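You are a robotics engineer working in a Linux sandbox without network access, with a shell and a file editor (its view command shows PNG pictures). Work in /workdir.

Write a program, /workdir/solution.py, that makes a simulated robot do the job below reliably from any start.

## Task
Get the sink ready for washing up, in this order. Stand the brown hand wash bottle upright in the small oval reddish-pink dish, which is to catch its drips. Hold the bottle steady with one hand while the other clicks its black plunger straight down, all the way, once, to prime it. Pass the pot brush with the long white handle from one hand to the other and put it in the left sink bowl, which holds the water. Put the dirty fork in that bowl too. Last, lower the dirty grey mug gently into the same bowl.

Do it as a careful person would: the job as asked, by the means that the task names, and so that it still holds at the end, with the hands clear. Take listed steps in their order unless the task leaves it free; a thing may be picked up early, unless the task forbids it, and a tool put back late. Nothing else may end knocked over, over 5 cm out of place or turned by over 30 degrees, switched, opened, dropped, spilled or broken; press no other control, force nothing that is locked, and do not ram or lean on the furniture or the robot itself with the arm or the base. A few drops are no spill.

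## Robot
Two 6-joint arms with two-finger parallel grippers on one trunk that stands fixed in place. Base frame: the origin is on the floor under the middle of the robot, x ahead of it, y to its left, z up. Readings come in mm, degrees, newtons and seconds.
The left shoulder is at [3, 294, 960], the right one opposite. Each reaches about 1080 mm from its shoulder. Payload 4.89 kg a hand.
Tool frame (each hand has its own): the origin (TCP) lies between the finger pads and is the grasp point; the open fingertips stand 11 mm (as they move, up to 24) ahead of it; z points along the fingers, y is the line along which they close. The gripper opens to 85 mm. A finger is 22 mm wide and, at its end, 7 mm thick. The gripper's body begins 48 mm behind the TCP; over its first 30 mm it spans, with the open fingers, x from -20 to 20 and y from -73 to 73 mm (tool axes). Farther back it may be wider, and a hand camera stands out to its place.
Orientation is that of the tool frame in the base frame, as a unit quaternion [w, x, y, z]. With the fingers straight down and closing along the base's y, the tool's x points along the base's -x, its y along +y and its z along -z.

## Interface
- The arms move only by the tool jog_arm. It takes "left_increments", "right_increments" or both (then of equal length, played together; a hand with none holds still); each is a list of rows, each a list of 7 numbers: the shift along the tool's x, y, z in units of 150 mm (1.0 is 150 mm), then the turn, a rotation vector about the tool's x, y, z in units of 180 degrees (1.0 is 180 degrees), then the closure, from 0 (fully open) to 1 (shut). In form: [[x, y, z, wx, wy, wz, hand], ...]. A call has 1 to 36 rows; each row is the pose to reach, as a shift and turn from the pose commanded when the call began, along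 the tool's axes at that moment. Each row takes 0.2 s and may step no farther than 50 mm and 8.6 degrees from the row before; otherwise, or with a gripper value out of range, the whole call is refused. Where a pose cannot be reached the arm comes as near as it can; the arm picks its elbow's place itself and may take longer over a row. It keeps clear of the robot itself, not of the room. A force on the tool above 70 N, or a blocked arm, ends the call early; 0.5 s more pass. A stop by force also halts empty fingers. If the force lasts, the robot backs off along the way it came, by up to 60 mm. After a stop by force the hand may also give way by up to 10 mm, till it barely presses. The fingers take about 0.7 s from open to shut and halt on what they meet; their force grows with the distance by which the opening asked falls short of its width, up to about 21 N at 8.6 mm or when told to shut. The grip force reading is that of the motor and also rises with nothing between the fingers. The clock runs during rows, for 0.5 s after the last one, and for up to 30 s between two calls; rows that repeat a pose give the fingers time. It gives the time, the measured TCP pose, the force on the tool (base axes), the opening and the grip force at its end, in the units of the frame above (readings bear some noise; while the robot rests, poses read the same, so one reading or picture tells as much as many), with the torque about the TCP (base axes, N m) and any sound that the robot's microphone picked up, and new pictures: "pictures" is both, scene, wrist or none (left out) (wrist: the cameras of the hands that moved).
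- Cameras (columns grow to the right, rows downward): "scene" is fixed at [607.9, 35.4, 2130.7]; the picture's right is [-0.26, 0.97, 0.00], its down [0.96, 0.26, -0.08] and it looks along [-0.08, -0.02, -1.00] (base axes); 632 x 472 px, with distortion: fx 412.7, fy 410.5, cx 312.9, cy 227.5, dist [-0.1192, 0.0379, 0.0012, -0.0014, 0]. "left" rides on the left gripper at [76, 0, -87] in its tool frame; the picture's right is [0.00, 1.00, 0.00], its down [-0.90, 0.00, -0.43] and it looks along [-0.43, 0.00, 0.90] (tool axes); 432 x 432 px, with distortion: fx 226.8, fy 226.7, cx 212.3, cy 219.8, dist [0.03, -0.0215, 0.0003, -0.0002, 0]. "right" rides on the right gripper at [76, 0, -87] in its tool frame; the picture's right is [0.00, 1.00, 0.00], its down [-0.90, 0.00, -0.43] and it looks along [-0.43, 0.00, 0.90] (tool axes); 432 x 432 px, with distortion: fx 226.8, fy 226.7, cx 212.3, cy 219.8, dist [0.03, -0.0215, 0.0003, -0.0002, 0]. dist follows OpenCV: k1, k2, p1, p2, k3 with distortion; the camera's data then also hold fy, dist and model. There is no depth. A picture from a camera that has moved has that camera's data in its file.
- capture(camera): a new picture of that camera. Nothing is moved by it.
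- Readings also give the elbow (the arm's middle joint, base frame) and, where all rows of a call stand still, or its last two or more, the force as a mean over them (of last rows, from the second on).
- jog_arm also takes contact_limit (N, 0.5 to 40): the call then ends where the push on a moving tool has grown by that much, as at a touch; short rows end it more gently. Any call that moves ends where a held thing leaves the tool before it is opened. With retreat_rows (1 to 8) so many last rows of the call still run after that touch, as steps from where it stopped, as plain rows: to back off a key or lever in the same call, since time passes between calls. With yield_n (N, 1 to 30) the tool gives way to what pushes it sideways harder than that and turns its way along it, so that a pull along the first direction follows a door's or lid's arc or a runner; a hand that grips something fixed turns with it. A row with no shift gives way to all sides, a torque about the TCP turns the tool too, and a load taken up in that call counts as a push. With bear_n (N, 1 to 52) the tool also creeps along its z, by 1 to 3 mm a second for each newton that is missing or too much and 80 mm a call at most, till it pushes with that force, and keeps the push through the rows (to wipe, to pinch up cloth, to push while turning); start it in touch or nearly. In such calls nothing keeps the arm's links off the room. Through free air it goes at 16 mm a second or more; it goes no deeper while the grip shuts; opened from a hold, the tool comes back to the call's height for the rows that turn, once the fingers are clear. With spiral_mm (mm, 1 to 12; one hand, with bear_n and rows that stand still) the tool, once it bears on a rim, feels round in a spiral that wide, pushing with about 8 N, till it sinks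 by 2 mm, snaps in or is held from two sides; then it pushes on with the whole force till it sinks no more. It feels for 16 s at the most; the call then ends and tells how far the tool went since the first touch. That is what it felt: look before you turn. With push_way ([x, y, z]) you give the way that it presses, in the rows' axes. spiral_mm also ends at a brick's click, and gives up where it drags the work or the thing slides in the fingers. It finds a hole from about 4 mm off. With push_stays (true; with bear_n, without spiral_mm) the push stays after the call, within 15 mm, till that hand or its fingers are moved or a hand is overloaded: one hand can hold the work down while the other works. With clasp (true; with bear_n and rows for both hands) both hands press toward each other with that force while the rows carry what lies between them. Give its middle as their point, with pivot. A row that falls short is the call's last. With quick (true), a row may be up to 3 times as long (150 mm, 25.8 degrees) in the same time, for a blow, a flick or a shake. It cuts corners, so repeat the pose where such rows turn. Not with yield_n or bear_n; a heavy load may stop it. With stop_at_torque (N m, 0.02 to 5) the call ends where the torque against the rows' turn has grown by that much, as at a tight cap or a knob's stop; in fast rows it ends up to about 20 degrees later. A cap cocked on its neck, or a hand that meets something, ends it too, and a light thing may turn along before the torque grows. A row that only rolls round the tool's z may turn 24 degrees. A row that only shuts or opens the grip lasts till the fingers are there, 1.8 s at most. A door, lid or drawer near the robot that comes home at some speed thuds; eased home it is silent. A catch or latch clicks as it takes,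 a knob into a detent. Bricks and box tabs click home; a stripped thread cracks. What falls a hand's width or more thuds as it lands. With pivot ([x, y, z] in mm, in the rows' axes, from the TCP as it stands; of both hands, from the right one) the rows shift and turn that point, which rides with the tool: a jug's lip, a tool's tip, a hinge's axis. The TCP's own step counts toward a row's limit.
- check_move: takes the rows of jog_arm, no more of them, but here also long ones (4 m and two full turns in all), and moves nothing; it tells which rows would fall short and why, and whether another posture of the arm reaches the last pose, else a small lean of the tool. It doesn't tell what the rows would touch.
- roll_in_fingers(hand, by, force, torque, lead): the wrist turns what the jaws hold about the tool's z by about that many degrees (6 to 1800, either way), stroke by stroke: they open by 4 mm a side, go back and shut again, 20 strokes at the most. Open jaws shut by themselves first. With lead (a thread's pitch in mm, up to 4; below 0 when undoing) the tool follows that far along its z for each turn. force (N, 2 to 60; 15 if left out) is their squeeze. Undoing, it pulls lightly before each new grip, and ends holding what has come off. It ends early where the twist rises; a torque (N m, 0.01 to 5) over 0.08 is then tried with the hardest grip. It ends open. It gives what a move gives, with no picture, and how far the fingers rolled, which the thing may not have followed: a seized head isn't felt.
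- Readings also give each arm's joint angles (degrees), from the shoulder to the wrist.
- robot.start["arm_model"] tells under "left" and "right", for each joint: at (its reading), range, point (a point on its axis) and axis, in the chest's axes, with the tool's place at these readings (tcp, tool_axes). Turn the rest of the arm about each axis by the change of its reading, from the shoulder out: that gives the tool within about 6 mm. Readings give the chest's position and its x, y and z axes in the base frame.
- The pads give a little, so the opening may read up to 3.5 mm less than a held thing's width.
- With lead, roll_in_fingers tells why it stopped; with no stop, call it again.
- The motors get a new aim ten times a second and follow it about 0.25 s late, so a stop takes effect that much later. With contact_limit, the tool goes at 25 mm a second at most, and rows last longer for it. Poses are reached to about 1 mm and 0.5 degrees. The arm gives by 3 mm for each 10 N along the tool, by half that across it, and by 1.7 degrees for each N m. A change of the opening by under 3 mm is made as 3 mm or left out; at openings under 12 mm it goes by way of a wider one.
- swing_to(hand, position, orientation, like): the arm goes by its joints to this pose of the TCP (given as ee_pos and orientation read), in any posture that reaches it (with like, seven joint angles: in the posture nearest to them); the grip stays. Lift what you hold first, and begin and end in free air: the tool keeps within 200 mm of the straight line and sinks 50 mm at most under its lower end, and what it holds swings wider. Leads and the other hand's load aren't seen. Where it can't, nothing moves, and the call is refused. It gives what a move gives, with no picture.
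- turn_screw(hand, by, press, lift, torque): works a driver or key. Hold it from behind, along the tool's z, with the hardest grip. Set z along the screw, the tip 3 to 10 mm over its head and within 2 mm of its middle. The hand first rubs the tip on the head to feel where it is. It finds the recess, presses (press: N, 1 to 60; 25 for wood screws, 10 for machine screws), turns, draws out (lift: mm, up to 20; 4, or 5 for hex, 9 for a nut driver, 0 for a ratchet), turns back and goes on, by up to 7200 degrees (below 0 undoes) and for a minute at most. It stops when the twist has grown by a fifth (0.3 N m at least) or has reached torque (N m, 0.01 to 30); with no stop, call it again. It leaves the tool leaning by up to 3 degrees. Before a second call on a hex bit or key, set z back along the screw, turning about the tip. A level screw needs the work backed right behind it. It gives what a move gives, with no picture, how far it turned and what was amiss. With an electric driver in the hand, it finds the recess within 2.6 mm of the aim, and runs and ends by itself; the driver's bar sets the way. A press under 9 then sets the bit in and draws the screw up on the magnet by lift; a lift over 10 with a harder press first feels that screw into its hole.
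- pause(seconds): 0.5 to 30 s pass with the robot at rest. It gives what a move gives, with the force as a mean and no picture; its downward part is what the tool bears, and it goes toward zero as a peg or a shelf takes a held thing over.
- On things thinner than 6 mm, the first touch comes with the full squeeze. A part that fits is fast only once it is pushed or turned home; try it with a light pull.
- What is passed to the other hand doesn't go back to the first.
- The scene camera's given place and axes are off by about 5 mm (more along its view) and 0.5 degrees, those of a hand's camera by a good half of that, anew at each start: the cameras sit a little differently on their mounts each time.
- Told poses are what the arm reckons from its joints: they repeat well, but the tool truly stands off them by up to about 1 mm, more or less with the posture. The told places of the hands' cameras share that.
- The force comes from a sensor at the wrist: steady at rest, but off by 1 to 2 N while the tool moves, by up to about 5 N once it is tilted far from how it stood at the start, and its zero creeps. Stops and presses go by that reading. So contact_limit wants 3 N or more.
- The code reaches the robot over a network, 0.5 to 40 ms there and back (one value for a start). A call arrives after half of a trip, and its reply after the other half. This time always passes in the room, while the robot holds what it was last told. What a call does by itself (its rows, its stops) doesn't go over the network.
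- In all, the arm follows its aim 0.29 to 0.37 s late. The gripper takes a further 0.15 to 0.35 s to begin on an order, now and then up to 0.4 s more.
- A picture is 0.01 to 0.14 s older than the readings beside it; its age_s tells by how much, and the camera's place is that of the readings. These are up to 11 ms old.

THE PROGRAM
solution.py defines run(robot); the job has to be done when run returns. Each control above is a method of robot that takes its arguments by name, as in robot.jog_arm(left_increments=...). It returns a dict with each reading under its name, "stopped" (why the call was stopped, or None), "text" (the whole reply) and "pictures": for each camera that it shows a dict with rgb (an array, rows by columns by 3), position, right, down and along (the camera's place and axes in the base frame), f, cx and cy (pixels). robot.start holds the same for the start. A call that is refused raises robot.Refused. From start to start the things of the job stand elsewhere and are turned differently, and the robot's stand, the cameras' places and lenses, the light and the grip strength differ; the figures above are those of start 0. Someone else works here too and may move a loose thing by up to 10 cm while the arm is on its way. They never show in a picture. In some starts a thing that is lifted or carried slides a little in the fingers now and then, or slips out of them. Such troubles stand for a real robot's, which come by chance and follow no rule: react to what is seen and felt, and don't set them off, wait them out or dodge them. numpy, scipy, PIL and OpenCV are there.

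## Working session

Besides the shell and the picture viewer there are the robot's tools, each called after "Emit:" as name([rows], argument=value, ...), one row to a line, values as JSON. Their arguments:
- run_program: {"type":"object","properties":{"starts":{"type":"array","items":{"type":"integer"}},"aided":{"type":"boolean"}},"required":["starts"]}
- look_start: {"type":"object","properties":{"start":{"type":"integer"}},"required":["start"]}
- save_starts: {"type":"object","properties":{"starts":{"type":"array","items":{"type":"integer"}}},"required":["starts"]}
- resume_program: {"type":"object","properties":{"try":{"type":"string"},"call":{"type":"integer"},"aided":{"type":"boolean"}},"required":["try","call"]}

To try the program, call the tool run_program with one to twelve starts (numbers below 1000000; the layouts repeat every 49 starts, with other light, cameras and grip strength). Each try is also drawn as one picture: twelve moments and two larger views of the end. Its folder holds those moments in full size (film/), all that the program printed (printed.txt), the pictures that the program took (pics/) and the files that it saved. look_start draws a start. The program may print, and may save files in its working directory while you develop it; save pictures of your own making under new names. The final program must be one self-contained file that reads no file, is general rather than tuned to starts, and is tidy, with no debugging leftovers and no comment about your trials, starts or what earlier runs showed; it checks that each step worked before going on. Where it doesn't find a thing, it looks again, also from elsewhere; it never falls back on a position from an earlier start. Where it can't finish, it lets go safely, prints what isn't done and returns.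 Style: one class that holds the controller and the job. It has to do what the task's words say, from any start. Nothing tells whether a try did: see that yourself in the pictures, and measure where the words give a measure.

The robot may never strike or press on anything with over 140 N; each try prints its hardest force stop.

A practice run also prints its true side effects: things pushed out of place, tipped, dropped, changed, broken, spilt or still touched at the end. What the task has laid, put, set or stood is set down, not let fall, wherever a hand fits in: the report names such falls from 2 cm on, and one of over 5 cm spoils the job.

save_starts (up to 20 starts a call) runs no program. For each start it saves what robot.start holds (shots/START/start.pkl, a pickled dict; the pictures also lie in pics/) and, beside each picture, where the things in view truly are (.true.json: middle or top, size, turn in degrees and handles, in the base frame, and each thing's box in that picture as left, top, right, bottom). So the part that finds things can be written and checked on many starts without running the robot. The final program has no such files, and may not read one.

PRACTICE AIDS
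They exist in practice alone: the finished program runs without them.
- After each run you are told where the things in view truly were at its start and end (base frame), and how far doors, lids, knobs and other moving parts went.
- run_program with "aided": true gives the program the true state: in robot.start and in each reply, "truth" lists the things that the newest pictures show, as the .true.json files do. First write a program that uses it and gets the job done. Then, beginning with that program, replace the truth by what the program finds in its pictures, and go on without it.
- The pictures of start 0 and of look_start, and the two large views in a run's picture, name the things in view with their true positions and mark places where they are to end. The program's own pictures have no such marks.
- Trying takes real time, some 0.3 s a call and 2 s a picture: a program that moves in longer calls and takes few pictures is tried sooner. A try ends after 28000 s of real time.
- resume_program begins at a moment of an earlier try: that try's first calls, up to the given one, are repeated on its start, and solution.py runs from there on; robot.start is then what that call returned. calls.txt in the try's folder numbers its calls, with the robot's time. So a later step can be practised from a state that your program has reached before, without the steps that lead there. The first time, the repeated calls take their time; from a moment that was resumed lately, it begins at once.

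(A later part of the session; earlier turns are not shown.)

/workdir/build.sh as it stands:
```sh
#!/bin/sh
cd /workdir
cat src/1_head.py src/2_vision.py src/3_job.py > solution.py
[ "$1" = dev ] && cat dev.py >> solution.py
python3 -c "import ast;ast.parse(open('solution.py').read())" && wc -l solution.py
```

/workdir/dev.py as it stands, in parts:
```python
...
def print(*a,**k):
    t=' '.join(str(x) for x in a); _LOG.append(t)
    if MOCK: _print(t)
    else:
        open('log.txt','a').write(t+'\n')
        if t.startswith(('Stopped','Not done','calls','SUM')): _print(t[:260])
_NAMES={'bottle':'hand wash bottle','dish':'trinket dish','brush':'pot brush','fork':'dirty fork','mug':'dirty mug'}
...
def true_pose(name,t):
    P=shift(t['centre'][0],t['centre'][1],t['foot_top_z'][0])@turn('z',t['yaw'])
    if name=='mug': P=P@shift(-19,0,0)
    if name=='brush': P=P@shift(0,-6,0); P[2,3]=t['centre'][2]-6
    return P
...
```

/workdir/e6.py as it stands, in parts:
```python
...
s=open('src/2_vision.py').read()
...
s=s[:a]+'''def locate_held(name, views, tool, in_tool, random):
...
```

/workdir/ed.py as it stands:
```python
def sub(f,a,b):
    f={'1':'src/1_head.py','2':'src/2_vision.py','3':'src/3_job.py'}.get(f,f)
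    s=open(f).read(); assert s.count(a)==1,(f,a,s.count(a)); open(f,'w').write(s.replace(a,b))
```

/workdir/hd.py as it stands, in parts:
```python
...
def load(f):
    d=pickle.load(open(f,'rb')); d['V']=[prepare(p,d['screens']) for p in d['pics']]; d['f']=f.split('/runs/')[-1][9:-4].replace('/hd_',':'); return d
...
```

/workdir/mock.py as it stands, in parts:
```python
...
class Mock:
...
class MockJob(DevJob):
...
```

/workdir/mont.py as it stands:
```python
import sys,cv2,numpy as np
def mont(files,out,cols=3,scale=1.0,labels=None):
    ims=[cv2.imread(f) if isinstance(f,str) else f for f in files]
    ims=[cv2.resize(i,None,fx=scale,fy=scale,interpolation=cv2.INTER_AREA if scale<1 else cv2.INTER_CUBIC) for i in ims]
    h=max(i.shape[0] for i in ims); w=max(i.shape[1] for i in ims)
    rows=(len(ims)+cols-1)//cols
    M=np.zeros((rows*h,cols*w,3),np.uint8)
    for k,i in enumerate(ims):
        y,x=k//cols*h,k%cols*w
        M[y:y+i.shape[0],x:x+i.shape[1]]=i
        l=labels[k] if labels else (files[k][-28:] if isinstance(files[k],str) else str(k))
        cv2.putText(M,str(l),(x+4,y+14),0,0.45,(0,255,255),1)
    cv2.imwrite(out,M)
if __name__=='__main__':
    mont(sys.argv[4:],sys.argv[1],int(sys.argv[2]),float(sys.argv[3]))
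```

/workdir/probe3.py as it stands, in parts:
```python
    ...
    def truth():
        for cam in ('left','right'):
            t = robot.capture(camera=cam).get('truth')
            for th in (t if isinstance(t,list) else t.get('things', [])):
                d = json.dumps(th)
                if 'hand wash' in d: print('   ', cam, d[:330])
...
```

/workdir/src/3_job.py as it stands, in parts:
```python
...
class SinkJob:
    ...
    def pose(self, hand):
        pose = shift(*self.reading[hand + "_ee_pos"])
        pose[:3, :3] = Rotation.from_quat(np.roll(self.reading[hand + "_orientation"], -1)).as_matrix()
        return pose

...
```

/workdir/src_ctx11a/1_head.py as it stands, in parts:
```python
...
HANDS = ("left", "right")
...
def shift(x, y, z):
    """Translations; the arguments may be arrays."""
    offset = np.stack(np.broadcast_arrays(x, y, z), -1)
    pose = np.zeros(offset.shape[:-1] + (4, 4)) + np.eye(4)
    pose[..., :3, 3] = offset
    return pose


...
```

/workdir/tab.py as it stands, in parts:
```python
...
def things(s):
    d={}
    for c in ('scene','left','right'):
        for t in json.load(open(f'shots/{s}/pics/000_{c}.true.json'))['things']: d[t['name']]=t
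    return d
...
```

View /workdir/runs/054_start166/film.png

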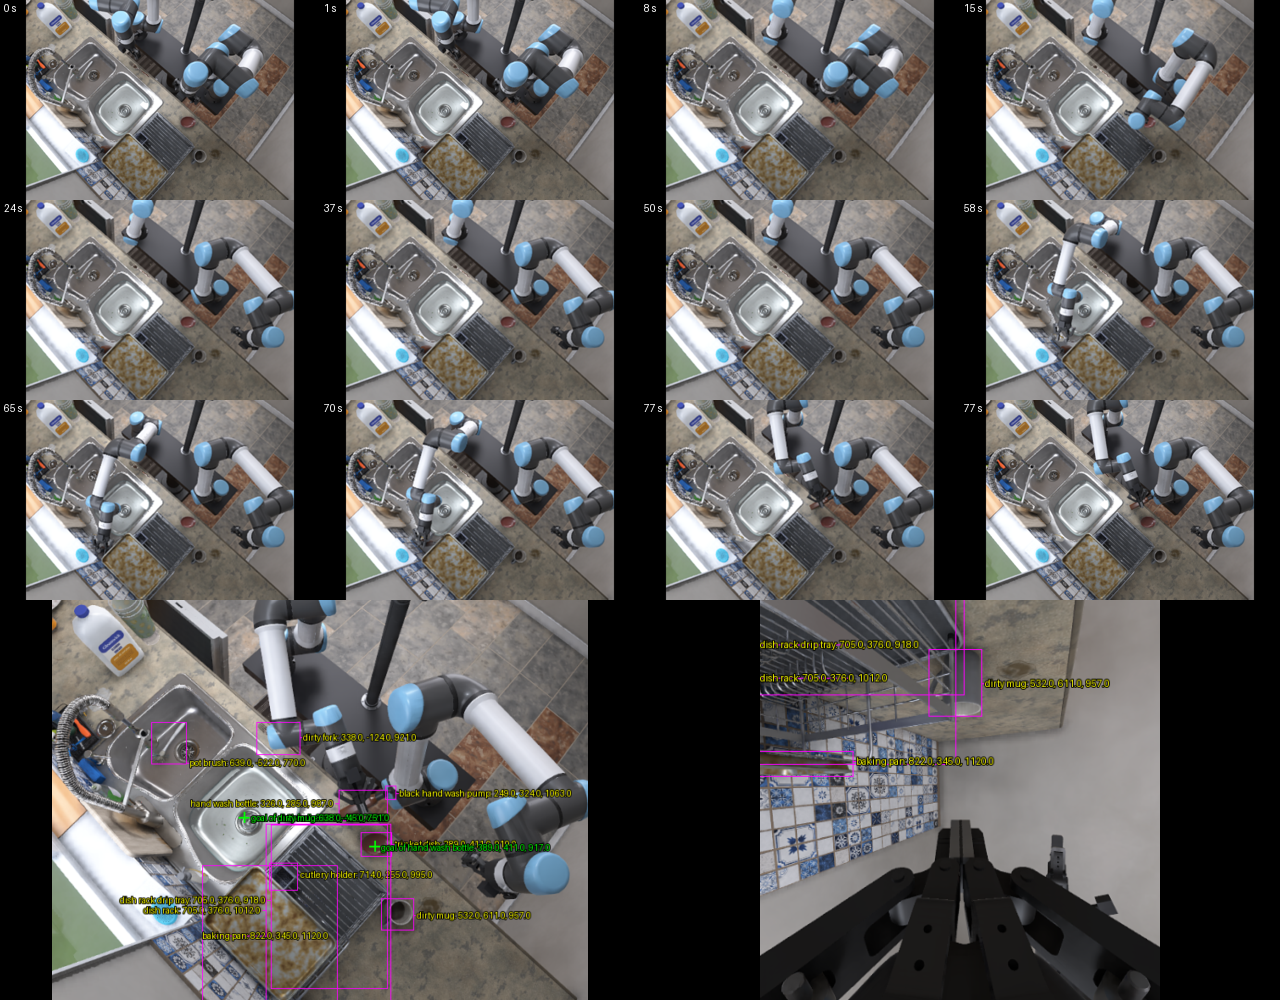

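```bash
cd /workdir && cat > probe6.py <<'E'
import json, numpy as np
from scipy.spatial.transform import Rotation
def run(robot):
    r = robot.start
    def show(r):
        print(r['t'], {k[6:]: r[k] for k in r if k.startswith('right') and k.endswith(('_ee_pos','_width','_contact_force','_moment','_grip_force'))}, r.get('stopped'), [l for l in r['text'].split('\n') if 'heard' in l or 'stop' in l])
        R = Rotation.from_quat(np.roll(r['right_orientation'], -1)).as_matrix()
        print('   z', R[:,2].round(2), 'x', R[:,0].round(2))
    show(r)
    for k in range(2):
        seen={}
        for cam in ('left','right','scene'):
            c = robot.capture(camera=cam); t = c.get('truth')
            for th in (t if isinstance(t,list) else t.get('things', [])):
                if 'hand wash' in th['name']: seen[th['name']]={a:th.get(a) for a in ('centre','tilt','yaw','axis')}
        print('   ',seen)
        show(robot.pause(seconds=2))
E
cp probe6.py solution.py
```

```text
(no output)
```

Emit:
resume_program(try="054_start166", call=30, aided=true)

```text
start 166: the program ran to its end; ended at 83 s after 8 calls; force stops 0; side effects: amber soap tipped; amber pump is still touched; picture: runs/055_start166/film.png
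truly, at the start (base frame, mm): hand wash bottle middle [905.0, 134.0, 1007.0], turned 110.0 degrees; trinket dish middle [389.0, 411.0, 919.0], turned -47.0 degrees; black hand wash pump middle [907.0, 135.0, 1122.0], slid to -0.0 (shut 0.0, open 12.0); pot brush middle [639.0, -522.0, 770.0], turned 12.0 degrees; left sink bowl top [638.0, -45.0, 751.0], turned -90.0 degrees; dirty fork middle [338.0, -124.0, 921.0], turned -84.0 degrees; dirty mug middle [532.0, 611.0, 957.0], turned -2.0 degrees
truly, at the end (base frame, mm): hand wash bottle middle [326.0, 285.0, 987.0], turned 155.0 degrees; trinket dish middle [389.0, 411.0, 919.0], turned -47.0 degrees; black hand wash pump middle [249.0, 324.0, 1063.0], slid to -0.0 (shut 0.0, open 12.0); pot brush middle [639.0, -522.0, 770.0], turned 12.0 degrees; left sink bowl top [638.0, -45.0, 751.0], turned -90.0 degrees; dirty fork middle [338.0, -124.0, 921.0], turned -84.0 degrees; dirty mug middle [532.0, 611.0, 957.0], turned -2.0 degrees; cutlery holder middle [714.0, 255.0, 995.0], turned -90.0 degrees; dish rack middle [705.0, 376.0, 1012.0], turned -90.0 degrees; dish rack drip tray middle [705.0, 376.0, 918.0], turned -90.0 degrees; baking pan middle [822.0, 345.0, 1120.0], turned -90.0 degrees
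truly, parts that move: black hand wash pump slides from 0 (shut) to 12 (open) mm: -0 at the start, -0 to -0 on the way, -0 at the end; grey hand soap pump slides from 0 (shut) to 12 (open) mm: -0 at the start, -0 to -0 on the way, -0 at the end; pull-down spray head slides from 0 (shut) to 60 (open) mm: -0 at the start, -0 to -0 on the way, -0 at the end; tap spout turns from 0 (shut) to -75 (open) degrees: 0 at the start, 0 to 0 on the way, 0 at the end; utensil drawer slides from 0 (shut) to 400 (open) mm: 0 at the start, 0 to 0 on the way, 0 at the end
77.3 {'ee_pos': [384.1, 297.8, 1195.9], 'contact_force': [3.3, 0.9, 0.1], 'moment': [-0.03, 0.13, 0.32], 'width': 0.0, 'grip_force': 20.5} stopped in row 24 (right hand): the held thing left the tool; the commanded pose is now the measured one ['heard: thud', 'stopped in row 24 (right hand): the held thing left the tool; the commanded pose is now the measured one']
   z [ 0.38  0.86 -0.34] x [-0.15 -0.31 -0.94]
    {'hand wash bottle': {'centre': [326.0, 285.0, 987.0], 'tilt': 49, 'yaw': 154.0, 'axis': None}, 'black hand wash pump': {'centre': [249.0, 324.0, 1063.0], 'tilt': None, 'yaw': None, 'axis': [0.68, -0.32, -0.66]}}
80.0 {'ee_pos': [384.3, 297.9, 1195.8], 'contact_force': [3.8, 1.0, -0.3], 'moment': [0.01, 0.13, 0.35], 'width': 0.0, 'grip_force': 20.7} None []
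   z [ 0.38  0.86 -0.34] x [-0.15 -0.31 -0.94]
    {'hand wash bottle': {'centre': [326.0, 285.0, 987.0], 'tilt': 49, 'yaw': 155.0, 'axis': None}, 'black hand wash pump': {'centre': [249.0, 324.0, 1063.0], 'tilt': None, 'yaw': None, 'axis': [0.68, -0.32, -0.66]}}
82.6 {'ee_pos': [384.3, 297.9, 1195.8], 'contact_force': [3.8, 0.9, -0.2], 'moment': [0.01, 0.13, 0.36], 'width': 0.0, 'grip_force': 20.3} None []
   z [ 0.38  0.86 -0.34] x [-0.15 -0.31 -0.94]
```

Emit:
resume_program(try="054_start166", call=29, aided=true)

```text
start 166: the program ran to its end; ended at 75 s after 8 calls; force stops 0; side effects: amber soap is still touched; picture: runs/056_start166/film.png
truly, at the start (base frame, mm): hand wash bottle middle [905.0, 134.0, 1007.0], turned 110.0 degrees; trinket dish middle [389.0, 411.0, 919.0], turned -47.0 degrees; black hand wash pump middle [907.0, 135.0, 1122.0], slid to -0.0 (shut 0.0, open 12.0); pot brush middle [639.0, -522.0, 770.0], turned 12.0 degrees; left sink bowl top [638.0, -45.0, 751.0], turned -90.0 degrees; dirty fork middle [338.0, -124.0, 921.0], turned -84.0 degrees; dirty mug middle [532.0, 611.0, 957.0], turned -2.0 degrees
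truly, at the end (base frame, mm): hand wash bottle middle [864.0, 110.0, 1038.0], turned 110.0 degrees; trinket dish middle [389.0, 411.0, 919.0], turned -47.0 degrees; black hand wash pump middle [867.0, 111.0, 1153.0], slid to -0.0 (shut 0.0, open 12.0); pot brush middle [639.0, -522.0, 770.0], turned 12.0 degrees; left sink bowl top [638.0, -45.0, 751.0], turned -90.0 degrees; dirty fork middle [338.0, -124.0, 921.0], turned -84.0 degrees; dirty mug middle [532.0, 611.0, 957.0], turned -2.0 degrees; grey hand soap pump middle [901.0, 30.0, 1078.0], slid to -0.0 (shut 0.0, open 12.0); silicone scrubber middle [981.0, 90.0, 1163.0], turned -90.0 degrees; dish cloth middle [985.0, 75.0, 1154.0], its own corners [[932.0, 159.0, 1150.0], [939.0, -10.0, 1151.0], [946.0, -12.0, 1157.0], [935.0, 156.0, 1157.0]], 53% lying open; hand soap bottle middle [903.0, 31.0, 984.0], turned -63.0 degrees; mixing bowl middle [861.0, 312.0, 1010.0], turned -89.0 degrees; baking pan middle [822.0, 345.0, 1120.0], turned -90.0 degrees; cutlery holder middle [714.0, 255.0, 995.0], turned -90.0 degrees; dish rack middle [705.0, 376.0, 1012.0], turned -90.0 degrees; cutting board middle [929.0, -226.0, 1046.0], turned -90.0 degrees
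truly, parts that move: black hand wash pump slides from 0 (shut) to 12 (open) mm: -0 at the start, -0 to -0 on the way, -0 at the end; grey hand soap pump slides from 0 (shut) to 12 (open) mm: -0 at the start, -0 to -0 on the way, -0 at the end; pull-down spray head slides from 0 (shut) to 60 (open) mm: -0 at the start, -0 to -0 on the way, -0 at the end; tap spout turns from 0 (shut) to -75 (open) degrees: 0 at the start, 0 to 0 on the way, 0 at the end; utensil drawer slides from 0 (shut) to 400 (open) mm: 0 at the start, 0 to 0 on the way, 0 at the end
70.0 {'ee_pos': [864.3, 111.1, 1114.8], 'contact_force': [4.2, 1.3, -2.4], 'moment': [0.01, 0.22, 0.08], 'width': 25.8, 'grip_force': 26.9} None []
   z [ 0.81  0.48 -0.34] x [-0.3  -0.17 -0.94]
    {'hand wash bottle': {'centre': [864.0, 110.0, 1038.0], 'tilt': 0, 'yaw': 110.0, 'axis': None}, 'black hand wash pump': {'centre': [867.0, 111.0, 1153.0], 'tilt': None, 'yaw': None, 'axis': [0.0, 0.0, -1.0]}}
72.7 {'ee_pos': [864.3, 111.2, 1115.0], 'contact_force': [4.2, 1.4, -2.3], 'moment': [-0.01, 0.21, 0.07], 'width': 25.8, 'grip_force': 27.1} None []
   z [ 0.81  0.48 -0.34] x [-0.3  -0.17 -0.94]
    {'hand wash bottle': {'centre': [864.0, 110.0, 1038.0], 'tilt': 0, 'yaw': 110.0, 'axis': None}, 'black hand wash pump': {'centre': [867.0, 111.0, 1153.0], 'tilt': None, 'yaw': None, 'axis': [0.0, 0.0, -1.0]}}
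75.3 {'ee_pos': [864.3, 111.2, 1115.0], 'contact_force': [4.4, 1.0, -2.5], 'moment': [0.03, 0.2, 0.12], 'width': 25.8, 'grip_force': 26.7} None []
   z [ 0.81  0.48 -0.34] x [-0.3  -0.17 -0.94]
```

View /workdir/v/end.png

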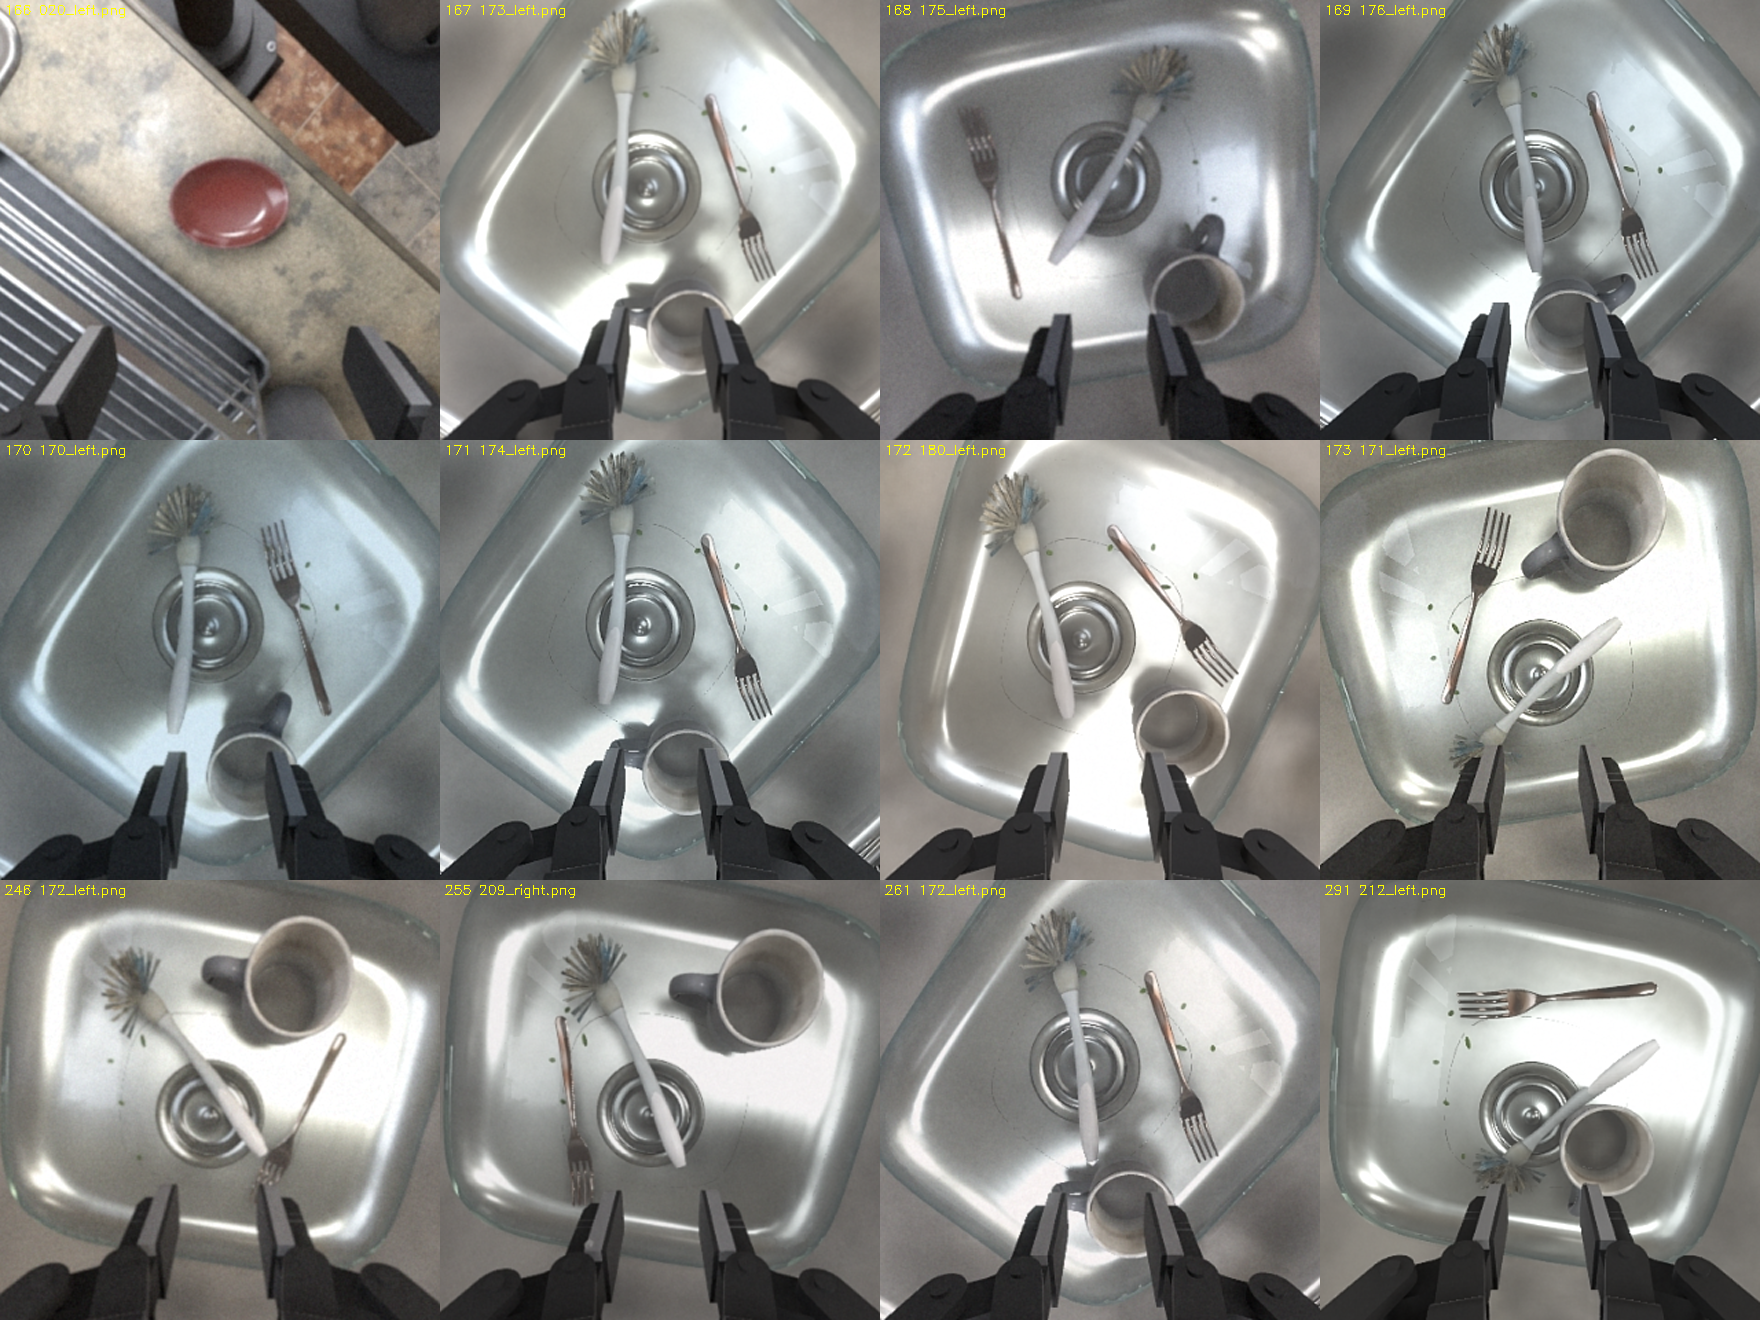

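```bash
cd /workdir && cp solution_v11.py solution.py && python3 seq.py 054 | cut -c1-260; cat seq.py | head -20
```

```text
166 ccc2c1c1c2c2c1c3c1c1c4
167 ccc2c1c1c2c2c1c3c1c1c5ccc1ccc2ccc4cccc2c1c1c(11)c2c1c1c7cc(11)c2c2c1c1c8cc2c2c1c1c9ccc1cc1
168 ccc2c1c1c2c2c1c3c1c1c5ccc1ccc2ccc6cccc2c1c1c(11)c2c1c1c7cc(11)c2c2c1c1c8cc2c2c1c1c9ccc1cc1
169 ccc2c1c1c2c2c1c4c1c1c5ccc1ccc2ccc5cccc2c1c1c(11)c2c1c1c7cc(12)c2c2c1c1c8cc2c2c1c1c9ccc1cc1
170 ccc2c1c1c2c2c1c3c1c1c5ccc1ccc2ccc4cccc2c1c1c(11)c2c1c1c6cc(11)c2c2c1c1c8cc2c2c1c1c9ccc1cc1
171 ccc2c1c1c2c2c1c4c1c1c5ccc1ccc2ccc4cccc3c1c1c(10)c2c1c1c7cc(11)c2c2c1c1c8cc2c2c1c1c9ccc1cc1
172 ccc2c1c1c2c2c1c4c1c1c5ccc1ccc2ccc4cccc2c1c1c(10)c2c1c1c7cc(11)c2c2c1c1c8cc2c2c1c2c1c1c1c9ccc2cc1
173 ccc2c1c1c2c2c1c3c1c1c5ccc1ccc2ccc4cccc2c1c1c(10)c2c1c1c7cc(11)c2c2c1c1c8cc2c2c1c1c9ccc1cc1
246 ccc2c1c1c2c2c1c2c1c1c6ccc1ccc2ccc6cccc3c1c1c(10)c3c1c1c6cc(11)c1c2c1c1c8cc2c2c1c1c(10)ccc1cc1
255 ccc2c2c1c1c1c1c2c1c1c6ccc1ccc2ccc4cccc3c1c1c(11)c1c2c1c1c(11)c2c1c1c4c2c1c1c7cc(11)c1c2c1c1c8cc2c3c1c1c9ccc1cc1
261 ccc2c1c1c2c2c1c3c1c1c5ccc1ccc2ccc4cccc2c1c1c(11)c2c1c1c6cc(11)c2c2c1c1c8cc2c2c1c1c(10)ccc1cc1
291 ccc2c1c1c2c2c2c2c1c1c5ccc1ccc2ccc4cccc2c1c1c(10)c2c1c1c4c2c1c1c7cc(11)c2c2c1c1c5c2c2c2c1c1c8cc2c2c1c1c(14)ccc1cc1
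# compact call pattern per try: runs of j (jog) and c (capture)
import sys,glob,itertools
for d in sorted(glob.glob(f'runs/{sys.argv[1]}_start*'),key=lambda s:int(s.split('start')[1])):
    k=[l.split()[3][0] for l in open(d+'/calls.txt') if len(l.split())>3 and l.split()[0].isdigit()]
    print(d.split('start')[1],''.join(('c'*n if a=='c' else str(n) if n<10 else f'({n})') for a,n in ((a,len(list(g))) for a,g in itertools.groupby(k))))
```

```bash
cd /workdir && ls runs/054_start291/pics/*.png | sed 's/.*\///' | tail -22 | tr '\n' ' '; python3 - <<'E'
import glob,cv2
from mont import mont
F=sorted(glob.glob('runs/054_start291/pics/*.png'))[-22:-6]
mont([cv2.imread(f) for f in F],'v/m.png',6,0.62,[f[-14:] for f in F])
E
```

```text
138_left.png 142_right.png 146_right.png 148_right.png 150_right.png 157_right.png 161_left.png 164_right.png 168_right.png 170_right.png 172_right.png 182_right.png 183_right.png 186_left.png 190_left.png 192_left.png 194_left.png 210_left.png 211_left.png 212_left.png 215_left.png 216_left.png 
```

View /workdir/v/m.png

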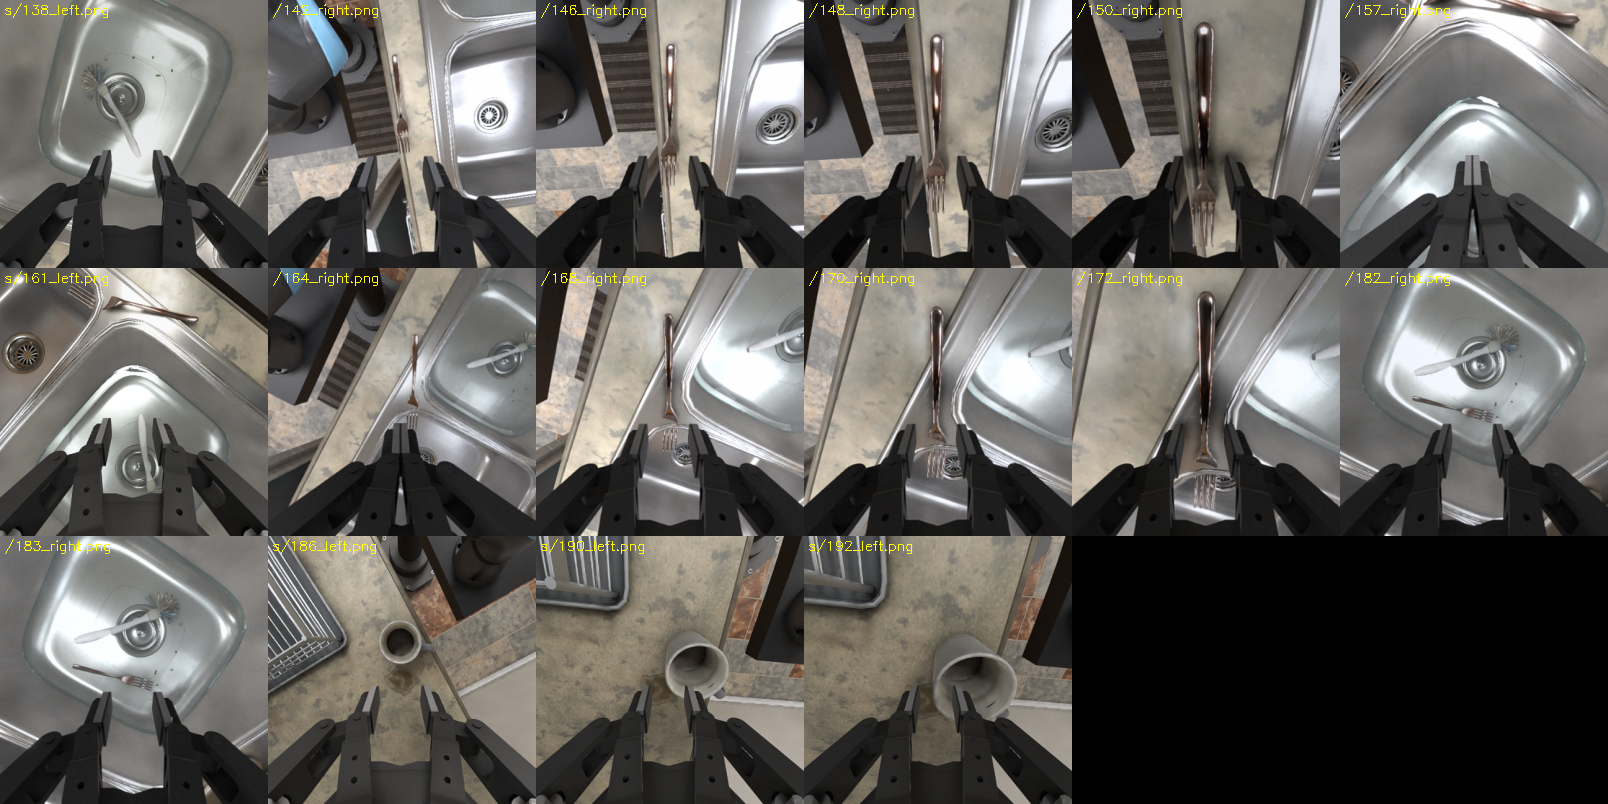

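```bash
cd /workdir && cat > e15.py <<'E'
from ed import sub
sub('3','''            self.things[name], self.load[hand] = self.pose(hand) @ in_tool, None
            print(f"The {name} has slipped''','''            self.things[name], self.load[hand] = shift(0, 0, -80) @ self.pose(hand) @ in_tool, None  # somewhere below
            print(f"The {name} has slipped''')
E
python3 e15.py && cat > mock2.py <<'E'
# mock with one slip of a thing: mock2.py name when(lift|travel) layouts...
import sys
exec(open('mock.py').read().split("if __name__")[0])
NAME,WHEN=sys.argv[1:3]
_j=Mock.jog_arm
def jog(s,**kw):
    rep=_j(s,**kw); fr=sys._getframe(1); st=[]
    while fr: st.append(fr.f_code.co_name); fr=fr.f_back
    for h in HANDS:
        L=s.job.load[h]
        if h+'_increments' in kw and L and L[0]==NAME and not getattr(s,'done',0) and (('travel' in st) if WHEN=='travel' else ('back_off' in st and 'lift' in st)):
            s.done=1; rep[h+'_width']=0.
    return rep
Mock.jog_arm=jog
def spot(self,name,hand,around=None):
    self.robot.n+=1
    if name not in self.things or (name==NAME and getattr(self.robot.r,'done',0)==1):
        self.things[name]=true_pose(name,self.robot.truth[_NAMES[name]])
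        if getattr(self.robot.r,'done',0)==1: self.robot.r.done=2
    return True
MockJob.spot=spot
import multiprocessing as mp
with mp.Pool(2) as p: list(p.imap_unordered(one,map(int,sys.argv[3:])))
E
python3 mock2.py bottle travel 19 1 | cut -c1-420; python3 mock2.py mug lift 19 10 | cut -c1-420; python3 mock2.py mug travel 5 16 | cut -c1-420;  python3 mock2.py brush lift 3 10 | cut -c1-420
```

```text
19 sim 348s calls 152 cpu 32 bR bR bR bR fR mL sep ['-43', '201', '22', '25'] ['SUM lost bottle call 29 w 0.0 at [-249.  456.  909.] yaw 140 tilt 0', 'route left margin 30 FAILED 1.7s', 'route left margin 30 FAILED 1.7s']
1 sim 338s calls 149 cpu 56 bL bL bR bR fL mL sep ['-43', '-43', '-43', '186', '22', '59'] ['route left margin 30 FAILED 3.4s', 'route left margin 20 FAILED 3.2s', 'route left margin 12 FAILED 3.3s', 'route left margin 12 FAILED 3.3s', 'SUM again   berth bottle left K[-260.  291.  914.] yaw 22 tilt 0 cost 8.9 sep -43 armgap 44 q[  -3.   -4.  143.  199.  138. -156.]', 'SUM lost bottle call 26 w 0.0 at [-260.  291.  90
10 sim 372s calls 166 cpu 29 bR bL bR bL fR mR mR sep ['60', '177', '22', '70'] ['route right margin 30 FAILED 2.7s', 'SUM lost mug call 139 w 0.0 at [-268.8  647.7  894. ] yaw 59 tilt 0']
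19 sim 322s calls 149 cpu 32 bR bR bR fR mL mL sep ['201', '22', '33'] ['route left margin 30 FAILED 1.6s', 'route left margin 30 FAILED 1.6s', 'SUM lost mug call 124 w 0.0 at [-125.   656.7  894. ] yaw -2 tilt 0']
5 sim 320s calls 149 cpu 27 bR bR bR fR mL mL sep ['372', '17', '30', '21'] ['SUM lost mug call 122 w 0.0 at [-66. -88. 715.] yaw 15 tilt 0']
16 sim 320s calls 149 cpu 34 bR bL bR fR mL mL sep ['311', '22', '25', '25'] ['route right margin 30 FAILED 2.9s', 'SUM lost mug call 121 w 0.0 at [-66. -88. 715.] yaw 15 tilt 0']
10 sim 357s calls 166 cpu 37 bR bL bR bR bL fR mR sep ['60', '180', '6', '19'] ['route right margin 30 FAILED 3.1s', 'SUM lost brush call 73 w 0.0 at [  -6.  -477.6  747. ] yaw 12 tilt 0']
3 sim 307s calls 145 cpu 45 bR bR bR bR fR mL sep ['238', '22', '20'] ['SUM lost brush call 71 w 0.0 at [   9.1 -481.4  747.5] yaw 12 tilt 0']
```

```bash
cd /workdir && ./build.sh && awk 'length>120' solution.py | wc -l && cp solution.py solution_v12.py
```

```text
1529 solution.py
0
```

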